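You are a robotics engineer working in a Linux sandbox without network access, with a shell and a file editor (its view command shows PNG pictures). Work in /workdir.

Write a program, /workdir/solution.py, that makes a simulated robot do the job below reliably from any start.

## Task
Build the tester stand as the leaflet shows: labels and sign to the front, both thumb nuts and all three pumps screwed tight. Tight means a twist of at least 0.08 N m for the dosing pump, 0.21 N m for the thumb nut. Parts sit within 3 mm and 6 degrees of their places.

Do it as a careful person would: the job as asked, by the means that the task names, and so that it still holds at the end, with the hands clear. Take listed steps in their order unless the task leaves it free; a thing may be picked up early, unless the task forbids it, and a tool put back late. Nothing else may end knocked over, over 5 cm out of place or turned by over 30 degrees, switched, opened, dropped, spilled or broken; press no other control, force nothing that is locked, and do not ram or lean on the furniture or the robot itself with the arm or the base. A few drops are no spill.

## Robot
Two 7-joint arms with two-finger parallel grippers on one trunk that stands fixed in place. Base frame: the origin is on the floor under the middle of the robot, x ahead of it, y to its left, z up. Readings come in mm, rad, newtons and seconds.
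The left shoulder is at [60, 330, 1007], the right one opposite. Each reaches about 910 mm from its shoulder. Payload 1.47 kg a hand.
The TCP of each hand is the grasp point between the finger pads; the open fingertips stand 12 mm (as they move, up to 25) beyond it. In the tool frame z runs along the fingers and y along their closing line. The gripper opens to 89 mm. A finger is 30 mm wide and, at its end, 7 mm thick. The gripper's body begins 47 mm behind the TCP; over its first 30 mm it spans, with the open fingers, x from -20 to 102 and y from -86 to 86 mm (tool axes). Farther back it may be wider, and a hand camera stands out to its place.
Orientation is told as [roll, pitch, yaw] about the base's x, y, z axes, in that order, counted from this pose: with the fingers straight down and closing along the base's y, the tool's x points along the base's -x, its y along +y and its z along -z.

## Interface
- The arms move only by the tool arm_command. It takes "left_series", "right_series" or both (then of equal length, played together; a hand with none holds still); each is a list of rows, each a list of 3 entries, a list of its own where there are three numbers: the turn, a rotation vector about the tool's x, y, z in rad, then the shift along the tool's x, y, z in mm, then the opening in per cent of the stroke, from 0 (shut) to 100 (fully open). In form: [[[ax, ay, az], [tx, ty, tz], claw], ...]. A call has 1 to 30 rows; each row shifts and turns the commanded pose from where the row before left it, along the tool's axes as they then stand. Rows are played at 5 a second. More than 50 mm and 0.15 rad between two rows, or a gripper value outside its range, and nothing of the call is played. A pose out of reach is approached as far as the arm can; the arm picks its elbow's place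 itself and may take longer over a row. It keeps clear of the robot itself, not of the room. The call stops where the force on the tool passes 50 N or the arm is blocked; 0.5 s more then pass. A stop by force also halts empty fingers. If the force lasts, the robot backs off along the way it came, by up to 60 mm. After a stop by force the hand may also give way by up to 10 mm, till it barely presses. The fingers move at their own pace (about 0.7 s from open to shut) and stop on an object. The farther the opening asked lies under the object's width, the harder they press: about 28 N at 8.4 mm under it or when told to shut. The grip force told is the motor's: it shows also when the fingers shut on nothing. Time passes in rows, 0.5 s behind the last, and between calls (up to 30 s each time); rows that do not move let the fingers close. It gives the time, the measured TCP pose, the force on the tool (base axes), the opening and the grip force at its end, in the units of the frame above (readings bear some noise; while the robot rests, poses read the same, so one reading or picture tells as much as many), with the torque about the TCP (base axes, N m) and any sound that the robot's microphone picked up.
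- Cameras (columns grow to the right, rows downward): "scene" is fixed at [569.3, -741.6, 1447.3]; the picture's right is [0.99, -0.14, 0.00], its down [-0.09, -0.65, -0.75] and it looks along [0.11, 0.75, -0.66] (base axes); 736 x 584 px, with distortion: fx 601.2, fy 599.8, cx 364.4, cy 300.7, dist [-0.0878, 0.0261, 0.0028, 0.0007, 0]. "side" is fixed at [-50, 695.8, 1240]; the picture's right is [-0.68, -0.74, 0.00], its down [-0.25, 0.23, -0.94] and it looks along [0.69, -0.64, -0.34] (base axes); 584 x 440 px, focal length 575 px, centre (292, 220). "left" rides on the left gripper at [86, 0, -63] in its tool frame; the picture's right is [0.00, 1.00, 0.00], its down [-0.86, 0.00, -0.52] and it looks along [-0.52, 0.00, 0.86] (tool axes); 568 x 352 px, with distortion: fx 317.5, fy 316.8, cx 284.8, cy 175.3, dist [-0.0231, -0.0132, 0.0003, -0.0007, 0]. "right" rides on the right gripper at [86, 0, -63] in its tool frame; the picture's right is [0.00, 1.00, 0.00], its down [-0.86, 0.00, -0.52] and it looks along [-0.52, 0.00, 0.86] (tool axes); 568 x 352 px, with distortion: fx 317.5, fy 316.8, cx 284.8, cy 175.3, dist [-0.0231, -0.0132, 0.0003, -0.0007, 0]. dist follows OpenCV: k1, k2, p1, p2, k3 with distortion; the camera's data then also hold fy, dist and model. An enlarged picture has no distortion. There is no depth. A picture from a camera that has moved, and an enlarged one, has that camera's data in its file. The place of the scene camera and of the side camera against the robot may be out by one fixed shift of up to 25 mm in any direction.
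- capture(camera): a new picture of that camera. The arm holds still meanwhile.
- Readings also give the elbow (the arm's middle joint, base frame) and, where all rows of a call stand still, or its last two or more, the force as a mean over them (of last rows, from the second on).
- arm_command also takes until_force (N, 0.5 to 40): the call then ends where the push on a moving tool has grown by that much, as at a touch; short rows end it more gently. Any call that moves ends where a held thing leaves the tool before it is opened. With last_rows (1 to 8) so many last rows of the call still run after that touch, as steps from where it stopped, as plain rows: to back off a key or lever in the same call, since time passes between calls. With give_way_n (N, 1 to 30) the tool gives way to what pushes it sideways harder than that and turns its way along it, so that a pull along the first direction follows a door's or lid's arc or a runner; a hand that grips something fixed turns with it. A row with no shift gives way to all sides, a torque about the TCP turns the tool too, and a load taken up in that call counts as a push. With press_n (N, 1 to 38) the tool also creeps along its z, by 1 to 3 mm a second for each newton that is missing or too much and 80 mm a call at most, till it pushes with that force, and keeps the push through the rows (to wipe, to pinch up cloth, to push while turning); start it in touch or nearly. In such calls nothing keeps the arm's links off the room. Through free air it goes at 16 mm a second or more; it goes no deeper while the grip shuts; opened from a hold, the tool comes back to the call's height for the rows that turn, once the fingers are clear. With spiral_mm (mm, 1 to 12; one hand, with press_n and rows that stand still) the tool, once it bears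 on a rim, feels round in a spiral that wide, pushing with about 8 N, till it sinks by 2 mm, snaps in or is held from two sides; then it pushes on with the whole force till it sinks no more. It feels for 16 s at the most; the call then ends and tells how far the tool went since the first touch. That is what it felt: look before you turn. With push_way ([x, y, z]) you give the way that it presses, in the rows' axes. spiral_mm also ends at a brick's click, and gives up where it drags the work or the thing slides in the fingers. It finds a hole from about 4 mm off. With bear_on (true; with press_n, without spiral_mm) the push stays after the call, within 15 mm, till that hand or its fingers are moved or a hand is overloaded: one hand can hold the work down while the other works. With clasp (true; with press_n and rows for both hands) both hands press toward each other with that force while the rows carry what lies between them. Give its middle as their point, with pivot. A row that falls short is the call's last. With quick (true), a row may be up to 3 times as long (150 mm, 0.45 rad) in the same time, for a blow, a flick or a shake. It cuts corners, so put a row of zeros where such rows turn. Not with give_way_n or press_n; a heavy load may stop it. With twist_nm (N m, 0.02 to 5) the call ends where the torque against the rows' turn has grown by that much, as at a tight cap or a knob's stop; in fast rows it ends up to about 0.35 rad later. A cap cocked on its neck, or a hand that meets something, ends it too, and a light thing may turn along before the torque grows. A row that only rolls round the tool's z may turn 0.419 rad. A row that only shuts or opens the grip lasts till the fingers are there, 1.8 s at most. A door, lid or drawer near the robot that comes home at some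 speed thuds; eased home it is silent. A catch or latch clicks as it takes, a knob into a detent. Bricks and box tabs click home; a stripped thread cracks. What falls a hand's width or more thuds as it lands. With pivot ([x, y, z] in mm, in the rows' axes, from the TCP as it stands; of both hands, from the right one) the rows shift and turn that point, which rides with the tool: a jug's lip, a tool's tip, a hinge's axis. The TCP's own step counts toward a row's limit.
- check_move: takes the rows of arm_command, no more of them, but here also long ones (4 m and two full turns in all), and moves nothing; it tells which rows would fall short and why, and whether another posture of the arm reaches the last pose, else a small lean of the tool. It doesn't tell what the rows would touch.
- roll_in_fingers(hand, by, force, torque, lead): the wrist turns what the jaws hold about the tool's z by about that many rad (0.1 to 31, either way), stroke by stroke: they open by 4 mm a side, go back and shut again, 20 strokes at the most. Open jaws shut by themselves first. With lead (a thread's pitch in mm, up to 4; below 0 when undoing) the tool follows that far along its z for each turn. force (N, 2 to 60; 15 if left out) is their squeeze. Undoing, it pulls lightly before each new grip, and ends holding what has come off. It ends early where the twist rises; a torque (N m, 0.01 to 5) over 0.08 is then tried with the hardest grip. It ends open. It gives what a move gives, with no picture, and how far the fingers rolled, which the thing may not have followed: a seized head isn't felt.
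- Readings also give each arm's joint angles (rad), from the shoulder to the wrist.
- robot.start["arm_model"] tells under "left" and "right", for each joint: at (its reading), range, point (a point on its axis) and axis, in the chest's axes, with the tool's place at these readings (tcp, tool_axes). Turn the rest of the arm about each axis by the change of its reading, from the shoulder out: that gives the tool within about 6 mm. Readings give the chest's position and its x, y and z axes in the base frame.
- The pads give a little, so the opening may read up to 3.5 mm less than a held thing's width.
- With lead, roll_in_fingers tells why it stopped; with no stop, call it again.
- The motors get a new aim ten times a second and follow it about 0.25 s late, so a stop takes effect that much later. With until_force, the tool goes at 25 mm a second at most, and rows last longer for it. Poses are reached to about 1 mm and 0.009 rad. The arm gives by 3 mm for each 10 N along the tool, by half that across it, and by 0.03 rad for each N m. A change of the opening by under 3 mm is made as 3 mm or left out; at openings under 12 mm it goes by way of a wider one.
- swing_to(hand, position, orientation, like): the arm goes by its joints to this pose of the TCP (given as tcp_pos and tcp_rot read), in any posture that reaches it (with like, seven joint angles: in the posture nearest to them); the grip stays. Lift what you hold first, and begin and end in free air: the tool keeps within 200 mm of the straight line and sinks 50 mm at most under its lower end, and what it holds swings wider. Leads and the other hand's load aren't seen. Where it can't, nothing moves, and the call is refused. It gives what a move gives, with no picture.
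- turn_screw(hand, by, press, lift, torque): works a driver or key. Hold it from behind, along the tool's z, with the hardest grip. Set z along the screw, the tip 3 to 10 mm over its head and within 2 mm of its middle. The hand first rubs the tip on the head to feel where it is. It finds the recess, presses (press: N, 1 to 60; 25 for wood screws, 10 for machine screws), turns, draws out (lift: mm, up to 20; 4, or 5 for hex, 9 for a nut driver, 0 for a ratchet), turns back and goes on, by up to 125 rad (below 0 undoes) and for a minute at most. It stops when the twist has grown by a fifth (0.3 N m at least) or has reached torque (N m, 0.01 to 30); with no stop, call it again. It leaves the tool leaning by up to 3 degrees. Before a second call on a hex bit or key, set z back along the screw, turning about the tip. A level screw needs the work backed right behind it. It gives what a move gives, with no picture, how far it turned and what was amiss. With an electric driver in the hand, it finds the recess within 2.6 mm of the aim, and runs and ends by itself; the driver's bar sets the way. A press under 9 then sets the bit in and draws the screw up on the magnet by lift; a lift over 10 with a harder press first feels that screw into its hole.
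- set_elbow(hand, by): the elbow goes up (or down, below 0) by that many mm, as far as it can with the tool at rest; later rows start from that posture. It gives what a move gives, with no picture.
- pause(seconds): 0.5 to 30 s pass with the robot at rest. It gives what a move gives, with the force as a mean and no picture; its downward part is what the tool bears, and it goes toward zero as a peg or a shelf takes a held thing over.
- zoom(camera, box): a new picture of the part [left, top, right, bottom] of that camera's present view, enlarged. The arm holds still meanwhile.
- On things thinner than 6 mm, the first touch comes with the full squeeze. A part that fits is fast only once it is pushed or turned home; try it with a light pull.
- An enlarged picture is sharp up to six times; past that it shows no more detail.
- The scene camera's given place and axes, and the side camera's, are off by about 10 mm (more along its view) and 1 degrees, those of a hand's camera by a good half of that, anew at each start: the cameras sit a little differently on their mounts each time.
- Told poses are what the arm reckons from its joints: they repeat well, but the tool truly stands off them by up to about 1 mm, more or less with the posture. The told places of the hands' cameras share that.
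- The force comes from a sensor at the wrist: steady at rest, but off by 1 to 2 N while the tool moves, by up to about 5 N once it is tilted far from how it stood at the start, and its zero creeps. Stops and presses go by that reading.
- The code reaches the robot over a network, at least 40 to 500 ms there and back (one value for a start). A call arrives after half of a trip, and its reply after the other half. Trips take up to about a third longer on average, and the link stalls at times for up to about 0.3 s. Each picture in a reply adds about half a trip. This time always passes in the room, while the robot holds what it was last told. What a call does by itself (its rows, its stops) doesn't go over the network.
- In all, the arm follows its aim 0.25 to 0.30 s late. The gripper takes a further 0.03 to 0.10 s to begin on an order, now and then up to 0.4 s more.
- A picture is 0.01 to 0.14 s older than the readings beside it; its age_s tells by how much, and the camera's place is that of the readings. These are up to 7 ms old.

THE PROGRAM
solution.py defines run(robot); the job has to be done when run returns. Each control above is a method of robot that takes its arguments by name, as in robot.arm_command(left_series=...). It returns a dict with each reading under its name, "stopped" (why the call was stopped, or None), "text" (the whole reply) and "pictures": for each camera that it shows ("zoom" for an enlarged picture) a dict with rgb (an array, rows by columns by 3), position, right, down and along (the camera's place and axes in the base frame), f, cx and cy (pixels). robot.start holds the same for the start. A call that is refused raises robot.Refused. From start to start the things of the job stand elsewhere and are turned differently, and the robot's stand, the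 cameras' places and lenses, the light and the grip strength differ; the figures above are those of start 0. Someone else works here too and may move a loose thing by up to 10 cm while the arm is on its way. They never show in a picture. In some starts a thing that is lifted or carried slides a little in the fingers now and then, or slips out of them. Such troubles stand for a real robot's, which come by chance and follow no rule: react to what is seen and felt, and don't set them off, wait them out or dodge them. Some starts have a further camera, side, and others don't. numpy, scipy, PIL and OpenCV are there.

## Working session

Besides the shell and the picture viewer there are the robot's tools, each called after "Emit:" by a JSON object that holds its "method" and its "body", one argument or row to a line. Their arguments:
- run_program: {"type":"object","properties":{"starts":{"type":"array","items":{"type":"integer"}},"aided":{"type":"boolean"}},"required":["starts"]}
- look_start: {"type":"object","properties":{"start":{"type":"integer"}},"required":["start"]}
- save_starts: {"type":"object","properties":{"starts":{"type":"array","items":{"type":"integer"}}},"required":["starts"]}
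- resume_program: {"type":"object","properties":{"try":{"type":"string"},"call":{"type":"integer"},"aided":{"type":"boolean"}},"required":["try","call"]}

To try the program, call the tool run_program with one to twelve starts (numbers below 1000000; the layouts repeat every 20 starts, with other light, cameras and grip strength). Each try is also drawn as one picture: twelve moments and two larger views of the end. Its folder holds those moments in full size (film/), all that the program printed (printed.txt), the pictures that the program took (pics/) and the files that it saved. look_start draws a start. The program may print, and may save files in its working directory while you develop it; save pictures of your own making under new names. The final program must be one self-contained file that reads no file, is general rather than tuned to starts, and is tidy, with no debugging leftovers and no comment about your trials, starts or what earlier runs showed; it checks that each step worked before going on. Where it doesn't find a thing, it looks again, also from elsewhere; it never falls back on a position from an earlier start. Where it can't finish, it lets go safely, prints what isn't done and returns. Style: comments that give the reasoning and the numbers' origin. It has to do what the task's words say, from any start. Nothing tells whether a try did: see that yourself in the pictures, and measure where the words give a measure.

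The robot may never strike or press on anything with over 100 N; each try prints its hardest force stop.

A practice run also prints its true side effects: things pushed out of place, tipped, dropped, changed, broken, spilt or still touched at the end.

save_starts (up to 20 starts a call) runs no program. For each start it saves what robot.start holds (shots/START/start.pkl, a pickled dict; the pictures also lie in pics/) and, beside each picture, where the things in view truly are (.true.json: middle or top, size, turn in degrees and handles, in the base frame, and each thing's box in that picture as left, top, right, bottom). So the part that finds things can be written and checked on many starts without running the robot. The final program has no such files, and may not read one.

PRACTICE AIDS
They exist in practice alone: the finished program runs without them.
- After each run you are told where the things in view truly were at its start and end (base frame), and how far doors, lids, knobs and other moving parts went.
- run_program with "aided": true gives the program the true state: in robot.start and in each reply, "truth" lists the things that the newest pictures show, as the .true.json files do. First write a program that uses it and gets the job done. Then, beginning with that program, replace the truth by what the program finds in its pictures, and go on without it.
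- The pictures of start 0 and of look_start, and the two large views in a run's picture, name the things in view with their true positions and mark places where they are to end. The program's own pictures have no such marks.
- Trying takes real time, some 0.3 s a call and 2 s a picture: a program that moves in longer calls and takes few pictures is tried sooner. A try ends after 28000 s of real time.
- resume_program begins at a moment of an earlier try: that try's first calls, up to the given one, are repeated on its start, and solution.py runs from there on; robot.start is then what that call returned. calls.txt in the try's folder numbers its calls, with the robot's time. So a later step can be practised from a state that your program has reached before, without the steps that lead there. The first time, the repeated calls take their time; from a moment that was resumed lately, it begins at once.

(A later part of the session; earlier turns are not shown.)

```bash
cd /workdir; cat src/d_arm.py src/e_find.py
```

```text
# --------------------------------------------------------------------------------------------
# One arm
# --------------------------------------------------------------------------------------------

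STROKE = 88.8           # full opening, as it reads
WRIST = 247.0           # from the TCP back to the sixth joint's axis (arm model)
WRIST_OFFSET = 76.0     # from that axis sideways to the seventh joint's (arm model)
REACH = 646.0           # upper arm plus forearm are 648.7 in the arm model; the elbow must not go straight
NEAREST = 180.0         # nor may it fold up fully
ROLL_LIMIT = 168.0      # the last joint ends at 175 degrees


class Trouble(Exception):
    """A step did not go as it should. The message says what was seen or felt."""


class Hand:
    """An arm with its gripper and camera. Moves are given as poses and sent as rows from the measured pose."""

    def __init__(self, robot, name):
        self.robot, self.name, self.side = robot, name, 1 if name == "left" else -1
        self.shoulder = vec(*robot.start["chest position"]) + vec(60, 330 * self.side, 0)
        self.offset = np.zeros(3)       # added to the told place, so that both arms agree on where things are
        self.read(robot.start)
        self.opening, self.load = STROKE, None
        self.idle = 0.0                 # what the torque about the vertical read before the last grip: its zero creeps
        picture = robot.start["pictures"][name]
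        axes = np.array([picture["right"], picture["down"], picture["along"]], float).T
        self.mount = self.pose.inv @ Pose(picture["position"], Rotation.from_matrix(axes).as_matrix())

    def read(self, reply):
        angles = Rotation.from_euler("xyz", reply[self.name + "_tcp_rot"])
        self.pose = Pose(self.offset + reply[self.name + "_tcp_pos"], angles.as_matrix() @ DOWN)
        self.force, self.moment = vec(*reply[self.name + "_wrist_force"]), vec(*reply[self.name + "_moment"])
        self.width, self.joints = reply[self.name + "_width"], reply[self.name + "_joint angles"]
        self.elbow = self.offset + reply[self.name + "_elbow"]

    def rebase(self, shift, shots):
        """Shift all that this arm has told and will tell about its place."""
        self.offset, self.shoulder, self.pose = self.offset + shift, self.shoulder + shift, self.pose.shifted(shift)
        for shot in shots:
            shot.tool = shot.tool.shifted(shift * (shot.hand is self))

    def look(self):
        return Shot(self.robot.capture(camera=self.name)["pictures"][self.name], self)

    # Reach. The shoulder's three joints meet in a point, so all depends on the way from there to the wrist.

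    def to_wrist(self, pose):
        """That way, in the tool's axes."""
        return pose.R.T @ (pose.p - self.shoulder) - WRIST * EZ

    def stretch(self, pose):
        """How far apart the shoulder and the forearm's end have to be."""
        x, y, z = self.to_wrist(pose)
        return math.hypot(z, math.hypot(x, y) - WRIST_OFFSET)

    def roll(self, pose):
        """The last joint's angle in degrees: 0 with the camera on the side away from the shoulder."""
        x, y, _ = self.to_wrist(pose)
        roll = math.degrees(math.atan2(y, x))
        if pose is self.pose:       # near the joint's ends only its reading tells which end it is
            roll += 360 * round((self.side * math.degrees(self.joints[6]) - roll) / 360)
        return roll

    def reaches(self, pose):
        return NEAREST <= self.stretch(pose) <= REACH + 0.5 and abs(self.roll(pose)) <= ROLL_LIMIT

    def foot(self):
        """The point that has to keep to its path, in the tool's frame: the load's foot, or the fingertips."""
        return self.load.pose(self.load.foot) if self.load else EZ * tip_reach(self.width)

    def eased(self, pose, about=None):
        """The pose, tipped toward the shoulder by as little as it takes to come within reach (30 degrees at most).

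        It tips about a point in the tool's frame, the foot if none is given.
        """
        if self.stretch(pose) <= REACH:
            return pose
        about, axis = pose(self.foot() if about is None else about), unit(np.cross(pose(-WRIST * EZ) - self.shoulder, EZ))
        low, high, best = 0.0, math.radians(30), pose
        for _ in range(9):
            tip = turn(axis * (low + high) / 2)
            tipped = Pose(about + tip @ (pose.p - about), tip @ pose.R)
            if self.stretch(tipped) <= REACH:
                high, best = (low + high) / 2, tipped
            else:
                low = (low + high) / 2
        return best

    def manages(self, pose, play, about):
        """Whether the arm comes to a pose with the tool tipped by no more than `play` degrees."""
        eased = self.eased(pose, about)
        return self.reaches(eased) and angle_between(pose, eased) <= play

    # Moves

    def line(self, start, goal, step, angle):
        """Eased poses along a straight line. They turn about the vertical the way that the last joint allows."""
        _, _, qz, qw = Rotation.from_matrix(goal.R @ start.R.T).as_quat()
        twist = 2 * math.degrees(math.atan2(qz, qw))
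        twist += 360 * round((self.roll(goal) - self.roll(start) - twist) / 360)
        rest = turn_of(start.R.T @ rz(-twist) @ goal.R)
        n = max(np.linalg.norm(goal.p - start.p) / step, math.hypot(twist, math.degrees(np.linalg.norm(rest))) / angle)
        shares = np.linspace(0, 1, max(1, math.ceil(n)) + 1)[1:]
        return [self.eased(Pose(start.p + (goal.p - start.p) * t, rz(twist * t) @ start.R @ turn(rest * t)))
                for t in shares]

    def play(self, poses, **options):
        """Send poses as rows, 30 to a call. Gives the reason if the arm stopped."""
        claw, rows = 100 * min(max(self.opening / STROKE, 0), 1), []
        for a, b in zip([self.pose] + poses, poses):
            spin, shift = turn_of(a.R.T @ b.R), a.R.T @ (b.p - a.p)
            limit = 0.41 if np.abs(spin[:2]).max() < 1e-6 else 0.148        # of a row, as is the 50 mm
            n = max(1, math.ceil(max(np.linalg.norm(spin) / limit, np.linalg.norm(shift) / 49)))
            rows += [[(spin / n).tolist(), (turn(-spin * k / n) @ shift / n).tolist(), claw] for k in range(n)]
        for first in range(0, len(rows), 30):
            reply = self.robot.arm_command(**{self.name + "_series": rows[first:first + 30]}, **options)
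            self.read(reply)
            if reply["stopped"] or "out of reach" in reply["text"]:
                return reply["stopped"] or "fell short of its pose"
        return None

    def go(self, *goals, step=40.0, angle=7.5, **options):
        """Go through poses. A row that stands still at each lets the arm, which lags by 0.3 s, get there."""
        poses = []
        for a, b in zip((self.pose,) + goals, goals):
            poses += self.line(a, b, step, angle)
            poses += poses[-1:]
        return self.play(poses, **options)

    def move(self, *goals, **pace):
        """Go where nothing should be in the way."""
        stopped = self.go(*goals, **pace)
        if stopped:
            raise Trouble("the %s hand stopped: %s" % (self.name, stopped))

    def settle(self, goal, tolerance=0.6):
        """Go to a pose. Friction in the joints leaves about 0.5 mm by chance, so a miss is tried again.

        A miss of over 2.5 mm means that something is in the way, and trying again would press on it.
        """
        goal, point = self.eased(goal), self.foot()
        self.move(goal, step=15.0)
        for _ in range(3):
            if not tolerance < np.linalg.norm(goal(point) - self.pose(point)) < 2.5:
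                break
            self.move(goal)

    def feel(self, goal, force=4.0):
        """Go to a pose gently; True if something is in the way.

        The force reading wavers in motion and ends some moves in free air, so a touch counts only if a
        second, slower try from 2 mm back ends at the same place.
        """
        way, last, step = unit(goal.p - self.pose.p), None, 4.0
        for _ in range(8):
            stopped = self.go(goal, step=step, until_force=force)
            if not stopped:
                return False
            if "as was asked" not in stopped:
                raise Trouble("the %s hand stopped: %s" % (self.name, stopped))
            if last is not None and (self.pose.p - last) @ way < 1.0:
                break
            last, step = self.pose.p, 2.0
            self.move(self.pose.shifted(-2 * way))
        return True

    def press(self, force, **options):
        """Push straight down."""
        self.play([self.pose] * 3, press_n=force, push_way=(self.pose.R.T @ -EZ).tolist(), **options)

    def twist(self, degrees, pace, lead=(), **options):
        """Turn the tool clockwise about its own axis: first through the `lead` angles, then `pace` degrees to a row."""
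        n = max(1, math.ceil(abs(degrees) / pace))
        angles = list(lead) + [a for a in degrees * np.r_[1:n + 1, n] / n if not lead or a > lead[-1]]
        return self.play([self.pose @ Pose(R=rz(angle)) for angle in angles], **options)

    def set_opening(self, opening):
        self.opening = opening
        self.play([self.pose])

    def swing(self, goal):
        """Go to a pose by the joints, into the posture with the elbow up in which `roll` and `stretch` hold."""
        x, y, _ = goal.p - self.shoulder
        like = [-self.side * math.atan2(y, x), 0.2, 0.0, 1.6, 0.0, 1.3, self.side * math.radians(self.roll(goal))]
        angles = Rotation.from_matrix(goal.R @ DOWN).as_euler("xyz")
        try:
            self.read(self.robot.swing_to(hand=self.name, position=(goal.p - self.offset).tolist(),
                                          orientation=angles.tolist(), like=like))
        except self.robot.Refused as refusal:
            raise Trouble("the %s arm can't swing there: %s" % (self.name, refusal))

    def viewpoint(self, target, yaw, slope, distance):
        """The tool pose from which the camera looks at a point, `slope` degrees off straight down."""
        axes = hand_axes(yaw, slope - 31)       # the camera is tipped 31 degrees toward the fingers
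        return Pose(target - axes @ (self.mount.p + distance * self.mount.R[:, 2]), axes)


# --------------------------------------------------------------------------------------------
# Finding parts in pictures
# --------------------------------------------------------------------------------------------

CELL = 3.0                                                  # mm to a cell of the top view
TOP_VIEW = np.stack(np.meshgrid(np.arange(497, 870, CELL), np.arange(-630, 631, CELL), indexing="ij"), -1)
SURE = 0.5              # share of a part's expected edges that must be found for it to count as seen
FILLED = 0.4            # and share of its surface that must have its colour: glare and gloss bleach some of it


def at_height(xy, z):
    return np.concatenate([xy, np.full(xy.shape[:-1] + (1,), float(z))], -1)


def covered(shot, things):
    """Mask of the pixels that these things take up in a shot."""
    mask = np.zeros(shot.rgb.shape[:2], np.uint8)
    for thing in things:
        for solid in thing.solids:
            corners = (solid.lo + solid.hi) / 2 + (solid.hi - solid.lo + 2) / 2 * grid(*[(1, 1)] * 3)
            seen = shot.camera.inv(thing.place(shot)(corners))
            if seen[:, 2].min() > 5:
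                cv2.fillConvexPoly(mask, cv2.convexHull(np.clip(shot.pixels(seen), -5e3, 5e3).astype(np.int32)), 1)
    return mask > 0


def above_bench(shot, part, bench):
    """For each pixel, how far it lies above the bench in the part's tone. Most of the bench in view is bare."""
    tone = part.tone(cv2.GaussianBlur(shot.rgb, (0, 0), 1.0)).astype(np.float32)
    uv = shot.project(at_height(TOP_VIEW[4::4, ::4], bench))
    return tone - np.median(sample(tone, uv[shot.within(uv)]))


def likeness(shot, part, bench):
    """For each pixel, from 0 to 1, how much it has the part's colour."""
    above = above_bench(shot, part, bench)
    return np.clip(np.minimum(above - part.contrast[0], part.contrast[1] - above) / 0.15 + 0.5, 0, 1)


def slide(view, mask):
    return cv2.filter2D(view, -1, mask, borderType=cv2.BORDER_CONSTANT)


def candidates(shots, part, stances, others, bench):
    """Poses at which the part's colour fills its cross-sections and ends round them, the best first.

    A stance is a pose that gives the height and the axes. The pictures are laid out as top views at
    three heights within the part, and its cross-sections at these heights are slid over them.
    """
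    layers = []
    for shot in shots:
        free = ~covered(shot, [fingers(shot)] + [o for o in others if o.tone is part.tone])
        layers.append(np.dstack([likeness(shot, part, bench) * free, free]).astype(np.float32))
    own, body, found = Thing(part.name, [s for s in part.solids if s.own]), part.body, []
    for stance in stances:
        radius = np.linalg.norm((body @ stance.R.T)[:, :2], axis=1).max()
        heights = np.quantile((body @ stance.R.T)[:, 2], [0.2, 0.5, 0.8])
        views = np.zeros((3,) + TOP_VIEW.shape, np.float32)
        for view, height in zip(views, heights):
            for shot, layer in zip(shots, layers):
                uv = shot.project(at_height(TOP_VIEW, stance.p[2] + height))
                view += sample(layer, uv) * shot.within(uv)[..., None]
        cells = grid((radius + 10, CELL), (radius + 10, CELL))
        side = math.isqrt(len(cells))
        own.pose = Pose(R=stance.R)
        gaps = np.array([own.distance(at_height(cells, height)).reshape(side, side) for height in heights])
        masks = np.dstack(list(gaps < 1) + [np.abs(gaps.min(0) - 7) < 3]).astype(np.float32)
        best, best_yaw = np.zeros(TOP_VIEW.shape[:2]), np.zeros(TOP_VIEW.shape[:2])
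        for yaw in yaws_to_try(part, stance)[0]:
            turned = cv2.warpAffine(masks, cv2.getRotationMatrix2D((side // 2, side // 2), yaw, 1), (side, side))
            *cores, halo = cv2.split(turned)
            inside = sum(slide(view, core) for view, core in zip(views, cores))
            around = slide(views.mean(0), halo)
            score = inside[..., 0] / np.maximum(inside[..., 1], 0.7 * np.sum(cores))
            score -= 0.6 * around[..., 0] / np.maximum(around[..., 1], 0.3 * halo.sum())
            best_yaw[score > best], best = yaw, np.maximum(best, score)
        for _ in range(4):
            cell = np.unravel_index(best.argmax(), best.shape)
            if best[cell] > 0.2:
                found.append((best[cell], Pose(vec(*TOP_VIEW[cell], stance.p[2]), rz(best_yaw[cell]) @ stance.R)))
            best[np.linalg.norm(TOP_VIEW - TOP_VIEW[cell], axis=-1) < 25] = 0
    return sorted(found, key=lambda f: -f[0])


def yaws_to_try(part, stance):
    """Yaws for the search by colour, and further turns from the best of those for the search by edges."""
    period = part.period if stance.tilt < 45 else 360
    length = np.abs(stance.R @ (part.hi - part.lo))[:2].max()
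    if length > 80:
        return np.arange(-period / 2, period / 2, 5.0), np.linspace(-5, 5, 7)
    return [0.0], np.arange(-period / 2, period / 2, period / 20) if period else [0.0]


def surface(solids, spacing):
    """Points all over the faces of solids, about `spacing` apart."""
    out = []
    for solid in solids:
        axes = [np.linspace(a, b, math.ceil((b - a) / spacing) + 1) for a, b in zip(solid.lo, solid.hi)]
        points = np.stack(np.meshgrid(*axes), -1).reshape(-1, 3)
        points = points[Box(*zip(solid.lo, solid.hi)).distance(points) > -1e-6]
        if isinstance(solid, Rod):
            way = (points - solid.mid)[:, :2]
            points[:, :2] = solid.mid[:2] + unit(way) * np.abs(way).max(1, keepdims=True)
        out.append(points)
    return np.concatenate(out)


def refine(shots, part, others, spread=(3, 3, 0, 0, 0, 4), reaches=(3, 2, 2)):
    """Fit the part's pose to its edges, from where it is thought to be. Gives the share of edges found."""
    return agreement(fit([(s, part) for s in shots], [Free(part, "pose", spread)], others, reaches))


def home_in(shots, part, pose, turns, others, span=7.5):
    """Search the edges within `span` mm of a pose and at these turns from it, then fit."""
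    poses = [Pose(pose.p, rz(yaw) @ pose.R) for yaw in turns]
    search(shots, part, poses, grid((span, 1.5), (span, 1.5), (0, 1)), others)
    return refine(shots, part, others)


def find(shots, part, others, bench):
    """The pose of a part that stands as it was laid out, or None if it isn't seen."""
    best, best_pose = 0.0, None
    for fill, pose in candidates(shots, part, [Pose((0, 0, bench + part.fixture))], others, bench):
        if fill + 1 < best:
            break
        share = home_in(shots, part, pose, yaws_to_try(part, pose)[1], others)
        if share > SURE and overlap(part, others) < 0.2 and fill + share > best:
            best, best_pose = fill + share, part.pose
    return best_pose


def overlap(part, others):
    """The share of a part's surface that would lie inside other parts."""
    body = part.place()(part.body)
    return sum((other.distance(body) < -3).mean() for other in others if isinstance(other, Part) and other is not part)


def silhouette(shot, part, others, bench):
    """Mask of what has the part's colour, with labels, holes and glare spots filled in."""
    alike = [other for other in others if other.tone is part.tone and other is not part]
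    mask = ((likeness(shot, part, bench) > 0.5) & ~covered(shot, alike + [fingers(shot)])).astype(np.uint8)
    return cv2.drawContours(mask, cv2.findContours(mask, cv2.RETR_EXTERNAL, cv2.CHAIN_APPROX_SIMPLE)[0], -1, 1, cv2.FILLED)


def filling(shots, part, others, bench):
    """The share of the part, as far as it is in view, that has its colour. Edges alone may fit clutter by chance."""
    values = [np.zeros(3)]
    for shot in shots:
        body = part.place(shot)(part.body)
        uv = shot.project(body)
        seen = shot.within(uv) & ~hidden(shot, body, [other for other in others if other is not part] + [fingers(shot)])
        values.append(sample(silhouette(shot, part, others, bench).astype(np.float32), uv[seen]))
    return float(np.concatenate(values).mean())


def straying(shot, part, middle, others, bench):
    """For each pixel, how far (mm, 15 at most) it lies outside the part's colour; 2 at most where that may be hidden."""
    mask, distance = silhouette(shot, part, others, bench), np.linalg.norm(middle - shot.camera.p)
    outside = np.minimum(cv2.distanceTransform(1 - mask, cv2.DIST_L2, 3) * distance / shot.focal[0], 15)
    uv = np.stack(np.meshgrid(np.arange(2, shot.size[0], 4), np.arange(2, shot.size[1], 4)), -1)
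    behind = hidden(shot, shot.camera.p + (distance - 25) * shot.rays(uv).reshape(-1, 3), others + [fingers(shot)])
    behind = cv2.resize(behind.reshape(uv.shape[:2]).astype(np.uint8), mask.shape[::-1])
    return np.where(behind, np.minimum(outside, 2), outside).astype(np.float32)


def tumble(shots, maps, part, middle, stance, bench, count):
    """Poses near a point that keep the part within its colour, the best first: level in a stance, or (None) anyhow.

    Many poses start in random attitudes; each tries ever smaller random steps and keeps those that are better.
    """
    chance, each, tries = np.random.default_rng(1), np.arange(count), 10
    points = chance.permutation(part.body)[:120] - part.middle
    radius, free = np.linalg.norm(points, axis=1).max(), vec(1, 1, 1) if stance is None else EZ
    places = middle + chance.normal(size=(count, 3)) * 0.2 * radius
    axes = turn(chance.normal(size=(count, 3)) * 9 * free) @ (stance or Pose()).R
    for size in np.geomspace(0.3 * radius, 0.4, 36):
        steps = chance.normal(size=(count, tries, 6)) * size * (np.arange(tries) > 0)[:, None]
        places = places[:, None] + 0.5 * steps[..., :3]
        axes = turn(steps[..., 3:].reshape(-1, 3) * free / radius).reshape(count, tries, 3, 3) @ axes[:, None]
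        cloud = places[:, :, None] + points @ axes.swapaxes(-1, -2)
        costs = np.maximum(bench - cloud[..., 2], 0) + sum(sample(m, shot.project(cloud)) for shot, m in zip(shots, maps))
        best = costs.mean(-1).argmin(1)
        places, axes, costs = places[each, best], axes[each, best], costs.mean(-1)[each, best]
    return [Pose(places[k] - axes[k] @ part.middle, axes[k]) for k in np.argsort(costs)]


def elevation(pose):
    """Degrees by which a pose's z points above the level."""
    return math.degrees(math.asin(np.clip(pose.R[2, 2], -1, 1)))


def find_fallen(shots, part, rough, others, bench):
    """The pose of a part that lies anyhow near a rough one, or None if it isn't seen there."""
    middle, best, best_pose = rough(part.middle), 0.0, None
    maps = [straying(shot, part, middle, others, bench) for shot in shots]
    level = [tumble(shots, maps, part, middle, stance, bench, 16)[0] for stance in part.stances]
    askew = []
    for pose in tumble(shots, maps, part, middle, None, bench, 64):
        if len(askew) < 3 and all(pose.R[:, 2] @ other.R[:, 2] < 0.94 for other in askew):
            askew.append(pose)
    for pose, tilting in [(pose, 0) for pose in level] + [(pose, 10) for pose in level + askew + [rough]]:
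        part.pose = pose
        share = refine(shots, part, others, (5, 5, 8, tilting, tilting, 10), (8, 5, 3, 2, 2))
        fill, inside = filling(shots, part, others, bench), overlap(part, others)
        # More freedom always fits a little better, and things seldom come to rest at a steep slant.
        slant = min(abs(elevation(part.pose) - elevation(stance)) for stance in part.stances)
        merit = share + fill - inside - 0.05 * (tilting > 0) - min(slant, 40) / 250
        note("cand", part.name, "fill %.2f share %.2f inside %.2f merit %.2f" % (fill, share, inside, merit), part.pose, np.round(part.pose.R[:, 2], 1))
        if share > SURE and fill > FILLED and inside < 0.2 and merit > best:
            best, best_pose = merit, part.pose
    return best_pose


def find_fingers(hand, shots):
    """Shift the camera's mount, which may be 15 mm off its told place, till the fingers fit the pictures."""
    seen = fingers(shots[0])
    search(shots, seen, [Pose()], grid((15, 1.5), (12, 1.5), (20, 2)), [])
    hand.mount = hand.mount.shifted(-seen.pose.p)
    fit([(s, fingers(s)) for s in shots], [Free(hand, "mount", (9, 9, 9, 0, 0, 0))], [], (3, 2, 2))


def calibrate(hand, shots, base, others):
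    """Fit the camera's mount and the base's pose to views of the base from several sides, and to the fingers."""
    rough, outlines = base.pose, []
    for shot in shots:
        # Each view is matched on its own first: a mount that is off by a degree moves the base by 5 mm,
        # which is more than the distance between its many parallel edges.
        home_in([shot], base, rough, np.linspace(-3, 3, 7), others, span=12)
        free = Free(base, "pose", (4, 4, 6, 1, 1, 2))
        views = fit([(shot, base), (shot, fingers(shot))], [free], others, (3, 2, 2))
        outlines += views if agreement(views) > SURE else []
    base.pose = rough
    frees = [Free(hand, "mount", (5, 5, 5, 1, 1, 1)), Free(base, "pose", (9, 9, 9, 0, 0, 3))]
    if outlines:
        solve(outlines, frees, (30, 15, 8, 4, 2))
    pairs = [(shot, thing) for shot in shots for thing in (base, fingers(shot))]
    frees += [Free(shot, "tool", (0.5, 0.5, 0.5, 0.1, 0.1, 0.1)) for shot in shots]     # the arm's error in each posture
    return agreement([o for o in fit(pairs, frees, others, (2, 1.5, 1.5)) if o.thing is base])


def face_label(shots, bottle, others, bench):
    """Turn a bottle's model by quarter turns till its label is on the side that lacks the bottle's colour.

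    In the bottle's tone a label lies below the bench and a bare side 0.3 or more above it, but both
    grow pale when seen at a slant. Gives False if the pictures show neither the label nor three bare sides.
    """
    mid, half = (bottle.label.lo + bottle.label.hi) / 2, (bottle.label.hi - bottle.label.lo) / 2
    patch, sides = mid + 0.7 * half * grid((0, 1), (1, 0.25), (1, 0.25)), [bottle.pose @ Pose(R=rz(90 * k)) for k in range(4)]
    tones, squarest = np.full(4, np.nan), np.full(4, 0.25)
    for shot in shots:
        above, around = above_bench(shot, bottle, bench), [o for o in others if o is not bottle] + [fingers(shot)]
        for k, side in enumerate(sides):
            facing, uv = unit(shot.camera.p - side(mid)) @ -side.R[:, 0], shot.project(side(patch))
            seen = shot.within(uv) & ~hidden(shot, side(patch), around)
            if facing > squarest[k] and seen.mean() > 0.4:
                tones[k], squarest[k] = np.median(sample(above, uv[seen])), facing
    choices = np.flatnonzero(tones < 0.05 if (tones < 0.05).any() else ~(tones > 0.25))
    if len(choices) == 1:
        bottle.pose = sides[choices[0]]
    return len(choices) == 1
```

```bash
cd /workdir; cat src/f_scene.py
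```

```text
# --------------------------------------------------------------------------------------------
# The bench: what stands where, how the hands get about, and where they look
# --------------------------------------------------------------------------------------------

MARGIN = 15.0           # kept from everything on free paths; the arm strays by a few mm at speed
FRONT = 500.0           # the bench's front edge
BENCH = 740.0           # the bench's height as a first guess; the survey measures it under the base


def hand_solids(width):
    """The gripper with its camera and wrist, in the tool's frame, measured on pictures of it."""
    half, tip = width / 2, tip_reach(width)
    span = max(60, half + 42)
    solids = [Box((-20, 20), (-span, span), (-78, -40)), Box((20, 102), (-25, 25), (-100, -47)),
              Box((-53, 53), (-60, 60), (-150, -78)), Rod(0, 0, 55, (-250, -150))]
    for s in (1, -1):
        for low, high, thickness in ((0, 6, 9), (6, 40, 16), (40, 50, 27), (50, 64, 40)):
            solids.append(Box((-15, 15), (s * half, s * (half + thickness)), (tip - high, tip - low)))
    return solids


@functools.lru_cache(maxsize=None)
def hand_points(width):
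    """Points on the hand: close on the fingers' ends, which pass walls of 3.5 mm, wider apart elsewhere."""
    return np.concatenate([surface([s], 3.2 if s.hi[2] > 0 else 9.0) for s in hand_solids(width)])


class Scene:
    def __init__(self, robot):
        self.hands = [Hand(robot, "left"), Hand(robot, "right")]
        self.bench = BENCH
        self.base, self.tray, self.plate, self.sign = Base(), Tray(), Plate(), Sign()
        self.bottles = {"yellow": Bottle("yellow", yellow), "green": Bottle("green", green),
                        "orange": Bottle("orange", orange)}
        self.nuts = [Nut("thumb nut") for _ in STUDS]
        self.pumps = [Pump("dosing pump") for _ in POCKETS]
        # In the order in which they are looked for: a large part hides a small one of its colour.
        self.parts = [self.sign, *self.bottles.values(), self.plate, self.tray, *self.pumps, *self.nuts]
        self.fixtures, self.parked = [], set()

    def things(self):
        return [p for p in [self.base] + self.parts if p.pose is not None and not p.lost] + self.fixtures

    def stand(self):
        return [self.base] + [p for p in self.parts if p.holder is self.base and not p.lost]

    def other(self, hand):
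        return self.hands[hand is self.hands[0]]

    # Keeping clear

    def obstacles(self, hand, but=None):
        """What a hand may run into. The far end of the bench isn't surveyed, so it counts as taken."""
        room = [Box((FRONT - 20, 1500), (-1000, 1000), (self.bench - 40, self.bench)), Box((890, 1500), (-1000, 1000), (0, 1500))]
        things = [t for t in self.things() if t.holder is not hand and t is not but] + [Thing("room", room, pose=Pose())]
        other = self.other(hand)
        if other in self.parked or other.load not in (None, but):       # else it will go aside first
            forearm = other.pose(-WRIST * EZ) - other.elbow
            axes = turn(unit(np.cross(EZ, forearm)) * math.acos(unit(forearm)[2]))
            things += [Thing("other hand", hand_solids(other.width), pose=other.pose),
                       Thing("other arm", [Rod(0, 0, 75, (0, np.linalg.norm(forearm) + 50))], pose=Pose(other.elbow, axes))]
        return things

    def clearances(self, hand, poses, opening, but=None, loaded=True):
        """For each pose, the gap between the hand with its load and all else, up to a little over the margin."""
        cloud = hand_points(round(opening))
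        if hand.load and loaded:
            cloud = np.concatenate([cloud, hand.load.pose(surface(hand.load.solids, 6.0))])
        points = np.array([pose(cloud) for pose in poses])
        gaps = np.full(len(poses), MARGIN + 5)
        lows, highs = points.min(1), points.max(1)
        for thing in self.obstacles(hand, but):
            corners = thing.place()(thing.corners)
            low, high = corners.min(0) - MARGIN - 5, corners.max(0) + MARGIN + 5
            for i in np.flatnonzero(((highs > low) & (lows < high)).all(1)):
                near = points[i][((points[i] > low) & (points[i] < high)).all(1)]
                if len(near):
                    gaps[i] = min(gaps[i], thing.distance(near).min())
        return gaps

    def route(self, hand, goal):
        """Poses to go through to a goal: the shortest way that keeps the margin, over things or before them."""
        start, opening = hand.pose, hand.width if hand.load else max(hand.width, hand.opening)
        ways = [(goal,)]
        for rise in (0, 25, 55, 100, 160):
            for lane in (900, 650, 570, 480):
                top = max(start.p[2], goal.p[2]) + rise
                ways.append(tuple(Pose((min(p.p[0], lane), p.p[1], top), p.R) for p in (start, goal)) + (goal,))
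        ends = self.clearances(hand, [start, hand.eased(goal)], opening)
        best, best_way = -MARGIN / 2, None
        for way in sorted(ways, key=lambda w: sum(np.linalg.norm(b.p - a.p) for a, b in zip((start,) + w, w))):
            poses = [p for a, b in zip((start,) + way, way) for p in hand.line(a, b, 18.0, 9.0)]
            if not all(hand.reaches(p) for p in poses[1:]):
                continue
            # The ends may lie closer to things than the margin; it is asked for by degrees from there.
            needed = np.full(len(poses), MARGIN)
            for end, gap in zip((start, goal), ends):
                away = np.array([np.linalg.norm(p.p - end.p) + angle_between(p, end) for p in poses])
                needed = np.minimum(needed, gap - 1 + 0.2 * away)
            spare = (self.clearances(hand, poses, opening) - needed).min()
            if spare > best:
                best, best_way = spare, way
            if spare >= 0:
                break
        if best_way is None:
            raise Trouble("the %s hand has no clear way" % hand.name)
        return best_way

    def travel(self, hand, goal):
        """Bring a hand to a pose on a clear way. The other one, if it is empty, goes aside first."""
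        if not self.other(hand).load:
            self.park(self.other(hand))
        if not hand.load and max(abs(hand.joints[0]), abs(hand.joints[2])) > 1.9:
            self.park(hand)
        self.parked.discard(hand)
        hand.move(*self.route(hand, goal), step=30.0 if hand.load else 45.0)

    def park(self, hand):
        """To the hand's own side, before the bench and above the tallest part.

        The first and third joint wind up against each other when the upper arm passes the vertical,
        till one is at its end. Here there is room to unwind them.
        """
        if hand not in self.parked:
            rest = Pose(hand.shoulder + vec(420, 70 * hand.side, 15), hand_axes(180))
            hand.move(*self.route(hand, rest), step=45.0)
            if abs(hand.joints[2]) > 1.0:
                hand.swing(rest)
            self.parked.add(hand)

    # Looking

    def view(self, target, yaw, slope, distance):
        """A list of one shot of a point from about this direction; empty if no free hand gets there."""
        hands = sorted((h for h in self.hands if not h.load), key=lambda h: np.linalg.norm(h.shoulder - target) + 150 * (h in self.parked))
        for off in (0, 15, -15, 30, -30):
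            for hand in hands:
                pose = hand.viewpoint(target, yaw + off, slope, distance)
                if hand.manages(pose, 0.0, EZ) and self.clearances(hand, [pose], STROKE)[0] > MARGIN:
                    hand.opening = STROKE
                    try:
                        self.travel(hand, pose)
                    except Trouble:
                        continue
                    return [hand.look()]
        return []

    def survey(self):
        """Find the base, calibrate both hand cameras on it, and find the parts.

        Nothing is known yet, so these views are all from above the height of the tallest part.
        """
        shots = []
        for hand in self.hands:
            pose = hand.viewpoint(vec(630, 290 * hand.side, BENCH + 50), 12 * hand.side, 44, 380)
            hand.swing(pose)
            hand.move(pose)
            shots.append(hand.look())
        for hand in self.hands:
            side = hand.side
            hand.move(hand.viewpoint(vec(690, 0, BENCH + 30), 0, 33, 300))
            views = [hand.look()]
            find_fingers(hand, [s for s in shots + views if s.hand is hand])
            if self.base.pose is None:
                found = candidates(views, self.base, [Pose((0, 0, BENCH))], [], BENCH)
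                if not found:
                    raise Trouble("the base is not in the middle of the bench")
                self.base.pose = found[0][1]
            for point, yaw, slope in (((-15, 0, 30), 150, 14), ((-10, 20 * side, 30), -100, 33)):
                hand.move(hand.viewpoint(self.base.pose(point), yaw * side, slope, 260))
                views.append(hand.look())
            first = self.base.pose
            if calibrate(hand, views, self.base, []) < SURE:
                raise Trouble("the base does not look as it should")
            if hand is self.hands[1]:
                # The arms may differ by 4 mm on where the base is. All places are kept as the first one has them.
                hand.rebase(first.p - self.base.pose.p, shots + views)
                self.base.pose = first
            hand.move(hand.pose.shifted(vec(-60, 0, 60)), hand.viewpoint(vec(640, 290 * side, BENCH + 50), 100 * side, 25, 330))
            shots += [views[1], hand.look()]
            self.park(hand)
        self.bench = self.base.pose.p[2]
        for part in self.parts:
            part.pose = find(shots, part, self.things(), self.bench)
            part.lost = part.pose is None
        for part in self.parts:
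            if part.lost:
                self.locate(part)
        self.set_fixtures()
        for bottle in self.bottles.values():
            self.read_label(bottle, shots)

    def set_fixtures(self):
        """The plate's rest, the sign's holder and the pumps' rack lie under the parts that come in them."""
        for part in self.parts:
            part.home = part.pose
        row = sorted((pump.pose.p for pump in self.pumps), key=lambda p: p[1])
        along = row[-1] - row[0]
        rack = Pose(np.mean(row, 0), rz(math.degrees(math.atan2(-along[0], along[1]))))
        self.fixtures = [
            Thing("rest", [Box((-27, 27), (-122, 122), (-16, -12)), Box((-24, 24), (100, 108), (-12, 0)),
                           Box((-24, 24), (-108, -100), (-12, 0))], pose=self.plate.pose),
            Thing("holder", [Box((-12, 12), (-90, 90), (-6, 22)), Box((-12, 12), (-100, 100), (-6, 0))], pose=self.sign.pose),
            Thing("rack", [Box((-20, 20), (-100, 100), (-92, 0)), Box((-20, 20), (-116, 116), (-92, -86))], pose=rack)]

    def locate(self, part):
        """Find a part anew, however it lies: round the place where it was last, then along the whole bench."""
        spots = [vec(640, y, self.bench) for y in (-400, -200, 0, 200, 400)]
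        if part.pose is not None:
            last = vec(*part.place()(part.middle)[:2], self.bench)
            spots = [last] + sorted(spots, key=lambda p: np.linalg.norm(p - last))
        part.holder, part.pose, part.lost = None, None, True
        # On the bench, on the base or another low thing, on top of the stand, or in its fixture.
        stances = [stance.up(self.bench + height) for height in (0, FLOOR, SHOULDER + 5) for stance in part.stances]
        stances += [Pose((0, 0, self.bench + part.fixture))] * (part.fixture > 0)
        for spot in spots:
            side, others, tried = 1 if spot[1] > 0 else -1, self.things(), []
            shots = self.view(spot, 0, 35, 380) + self.view(spot, 100 * side, 25, 350)
            for _, rough in candidates(shots, part, stances, others, self.bench) if shots else []:
                if len(tried) == 3 or any(np.linalg.norm(rough(part.middle) - middle) < 60 for middle in tried):
                    continue
                tried.append(rough(part.middle))
                rough = find_fallen(shots, part, rough, others, self.bench)
                if rough is None:
                    continue
                # From afar, neither its height nor which way up it lies is sure.
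                part.pose, part.lost = rough, False
                distance = 170 + 0.4 * np.linalg.norm(part.hi - part.lo)
                closer = [shot for yaw in (60, -60, 170) for shot in self.view(rough(part.middle), yaw, 35, distance)]
                part.pose = find_fallen(closer + shots[:3 - len(closer)], part, rough, others, self.bench)
                part.lost = part.pose is None
                if not part.lost:
                    if isinstance(part, Bottle):
                        self.read_label(part, closer)
                    return
        part.pose = None
        raise Trouble("the %s is nowhere to be seen" % part.name)

    def read_label(self, bottle, shots):
        """Turn a bottle's model to its label, looking at one side after another till that is seen."""
        bottle.label.drawn = False
        sides = [bottle.pose.R @ rz(90 * k) @ EX for k in range(4)]
        for yaw in sorted((math.degrees(math.atan2(y, x)) for x, y, _ in sides), key=abs) + [None]:
            if face_label(shots, bottle, self.things(), self.bench):
                bottle.label.drawn = True
                return
            if yaw is not None:
                closer = self.view(bottle.pose((0, 0, 50)), yaw, 45, 240)
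                if closer:
                    home_in(closer, bottle, bottle.pose, np.linspace(-12, 12, 7), self.things())
                shots = shots + closer
        raise Trouble("the label of the %s can't be seen" % bottle.name)
```

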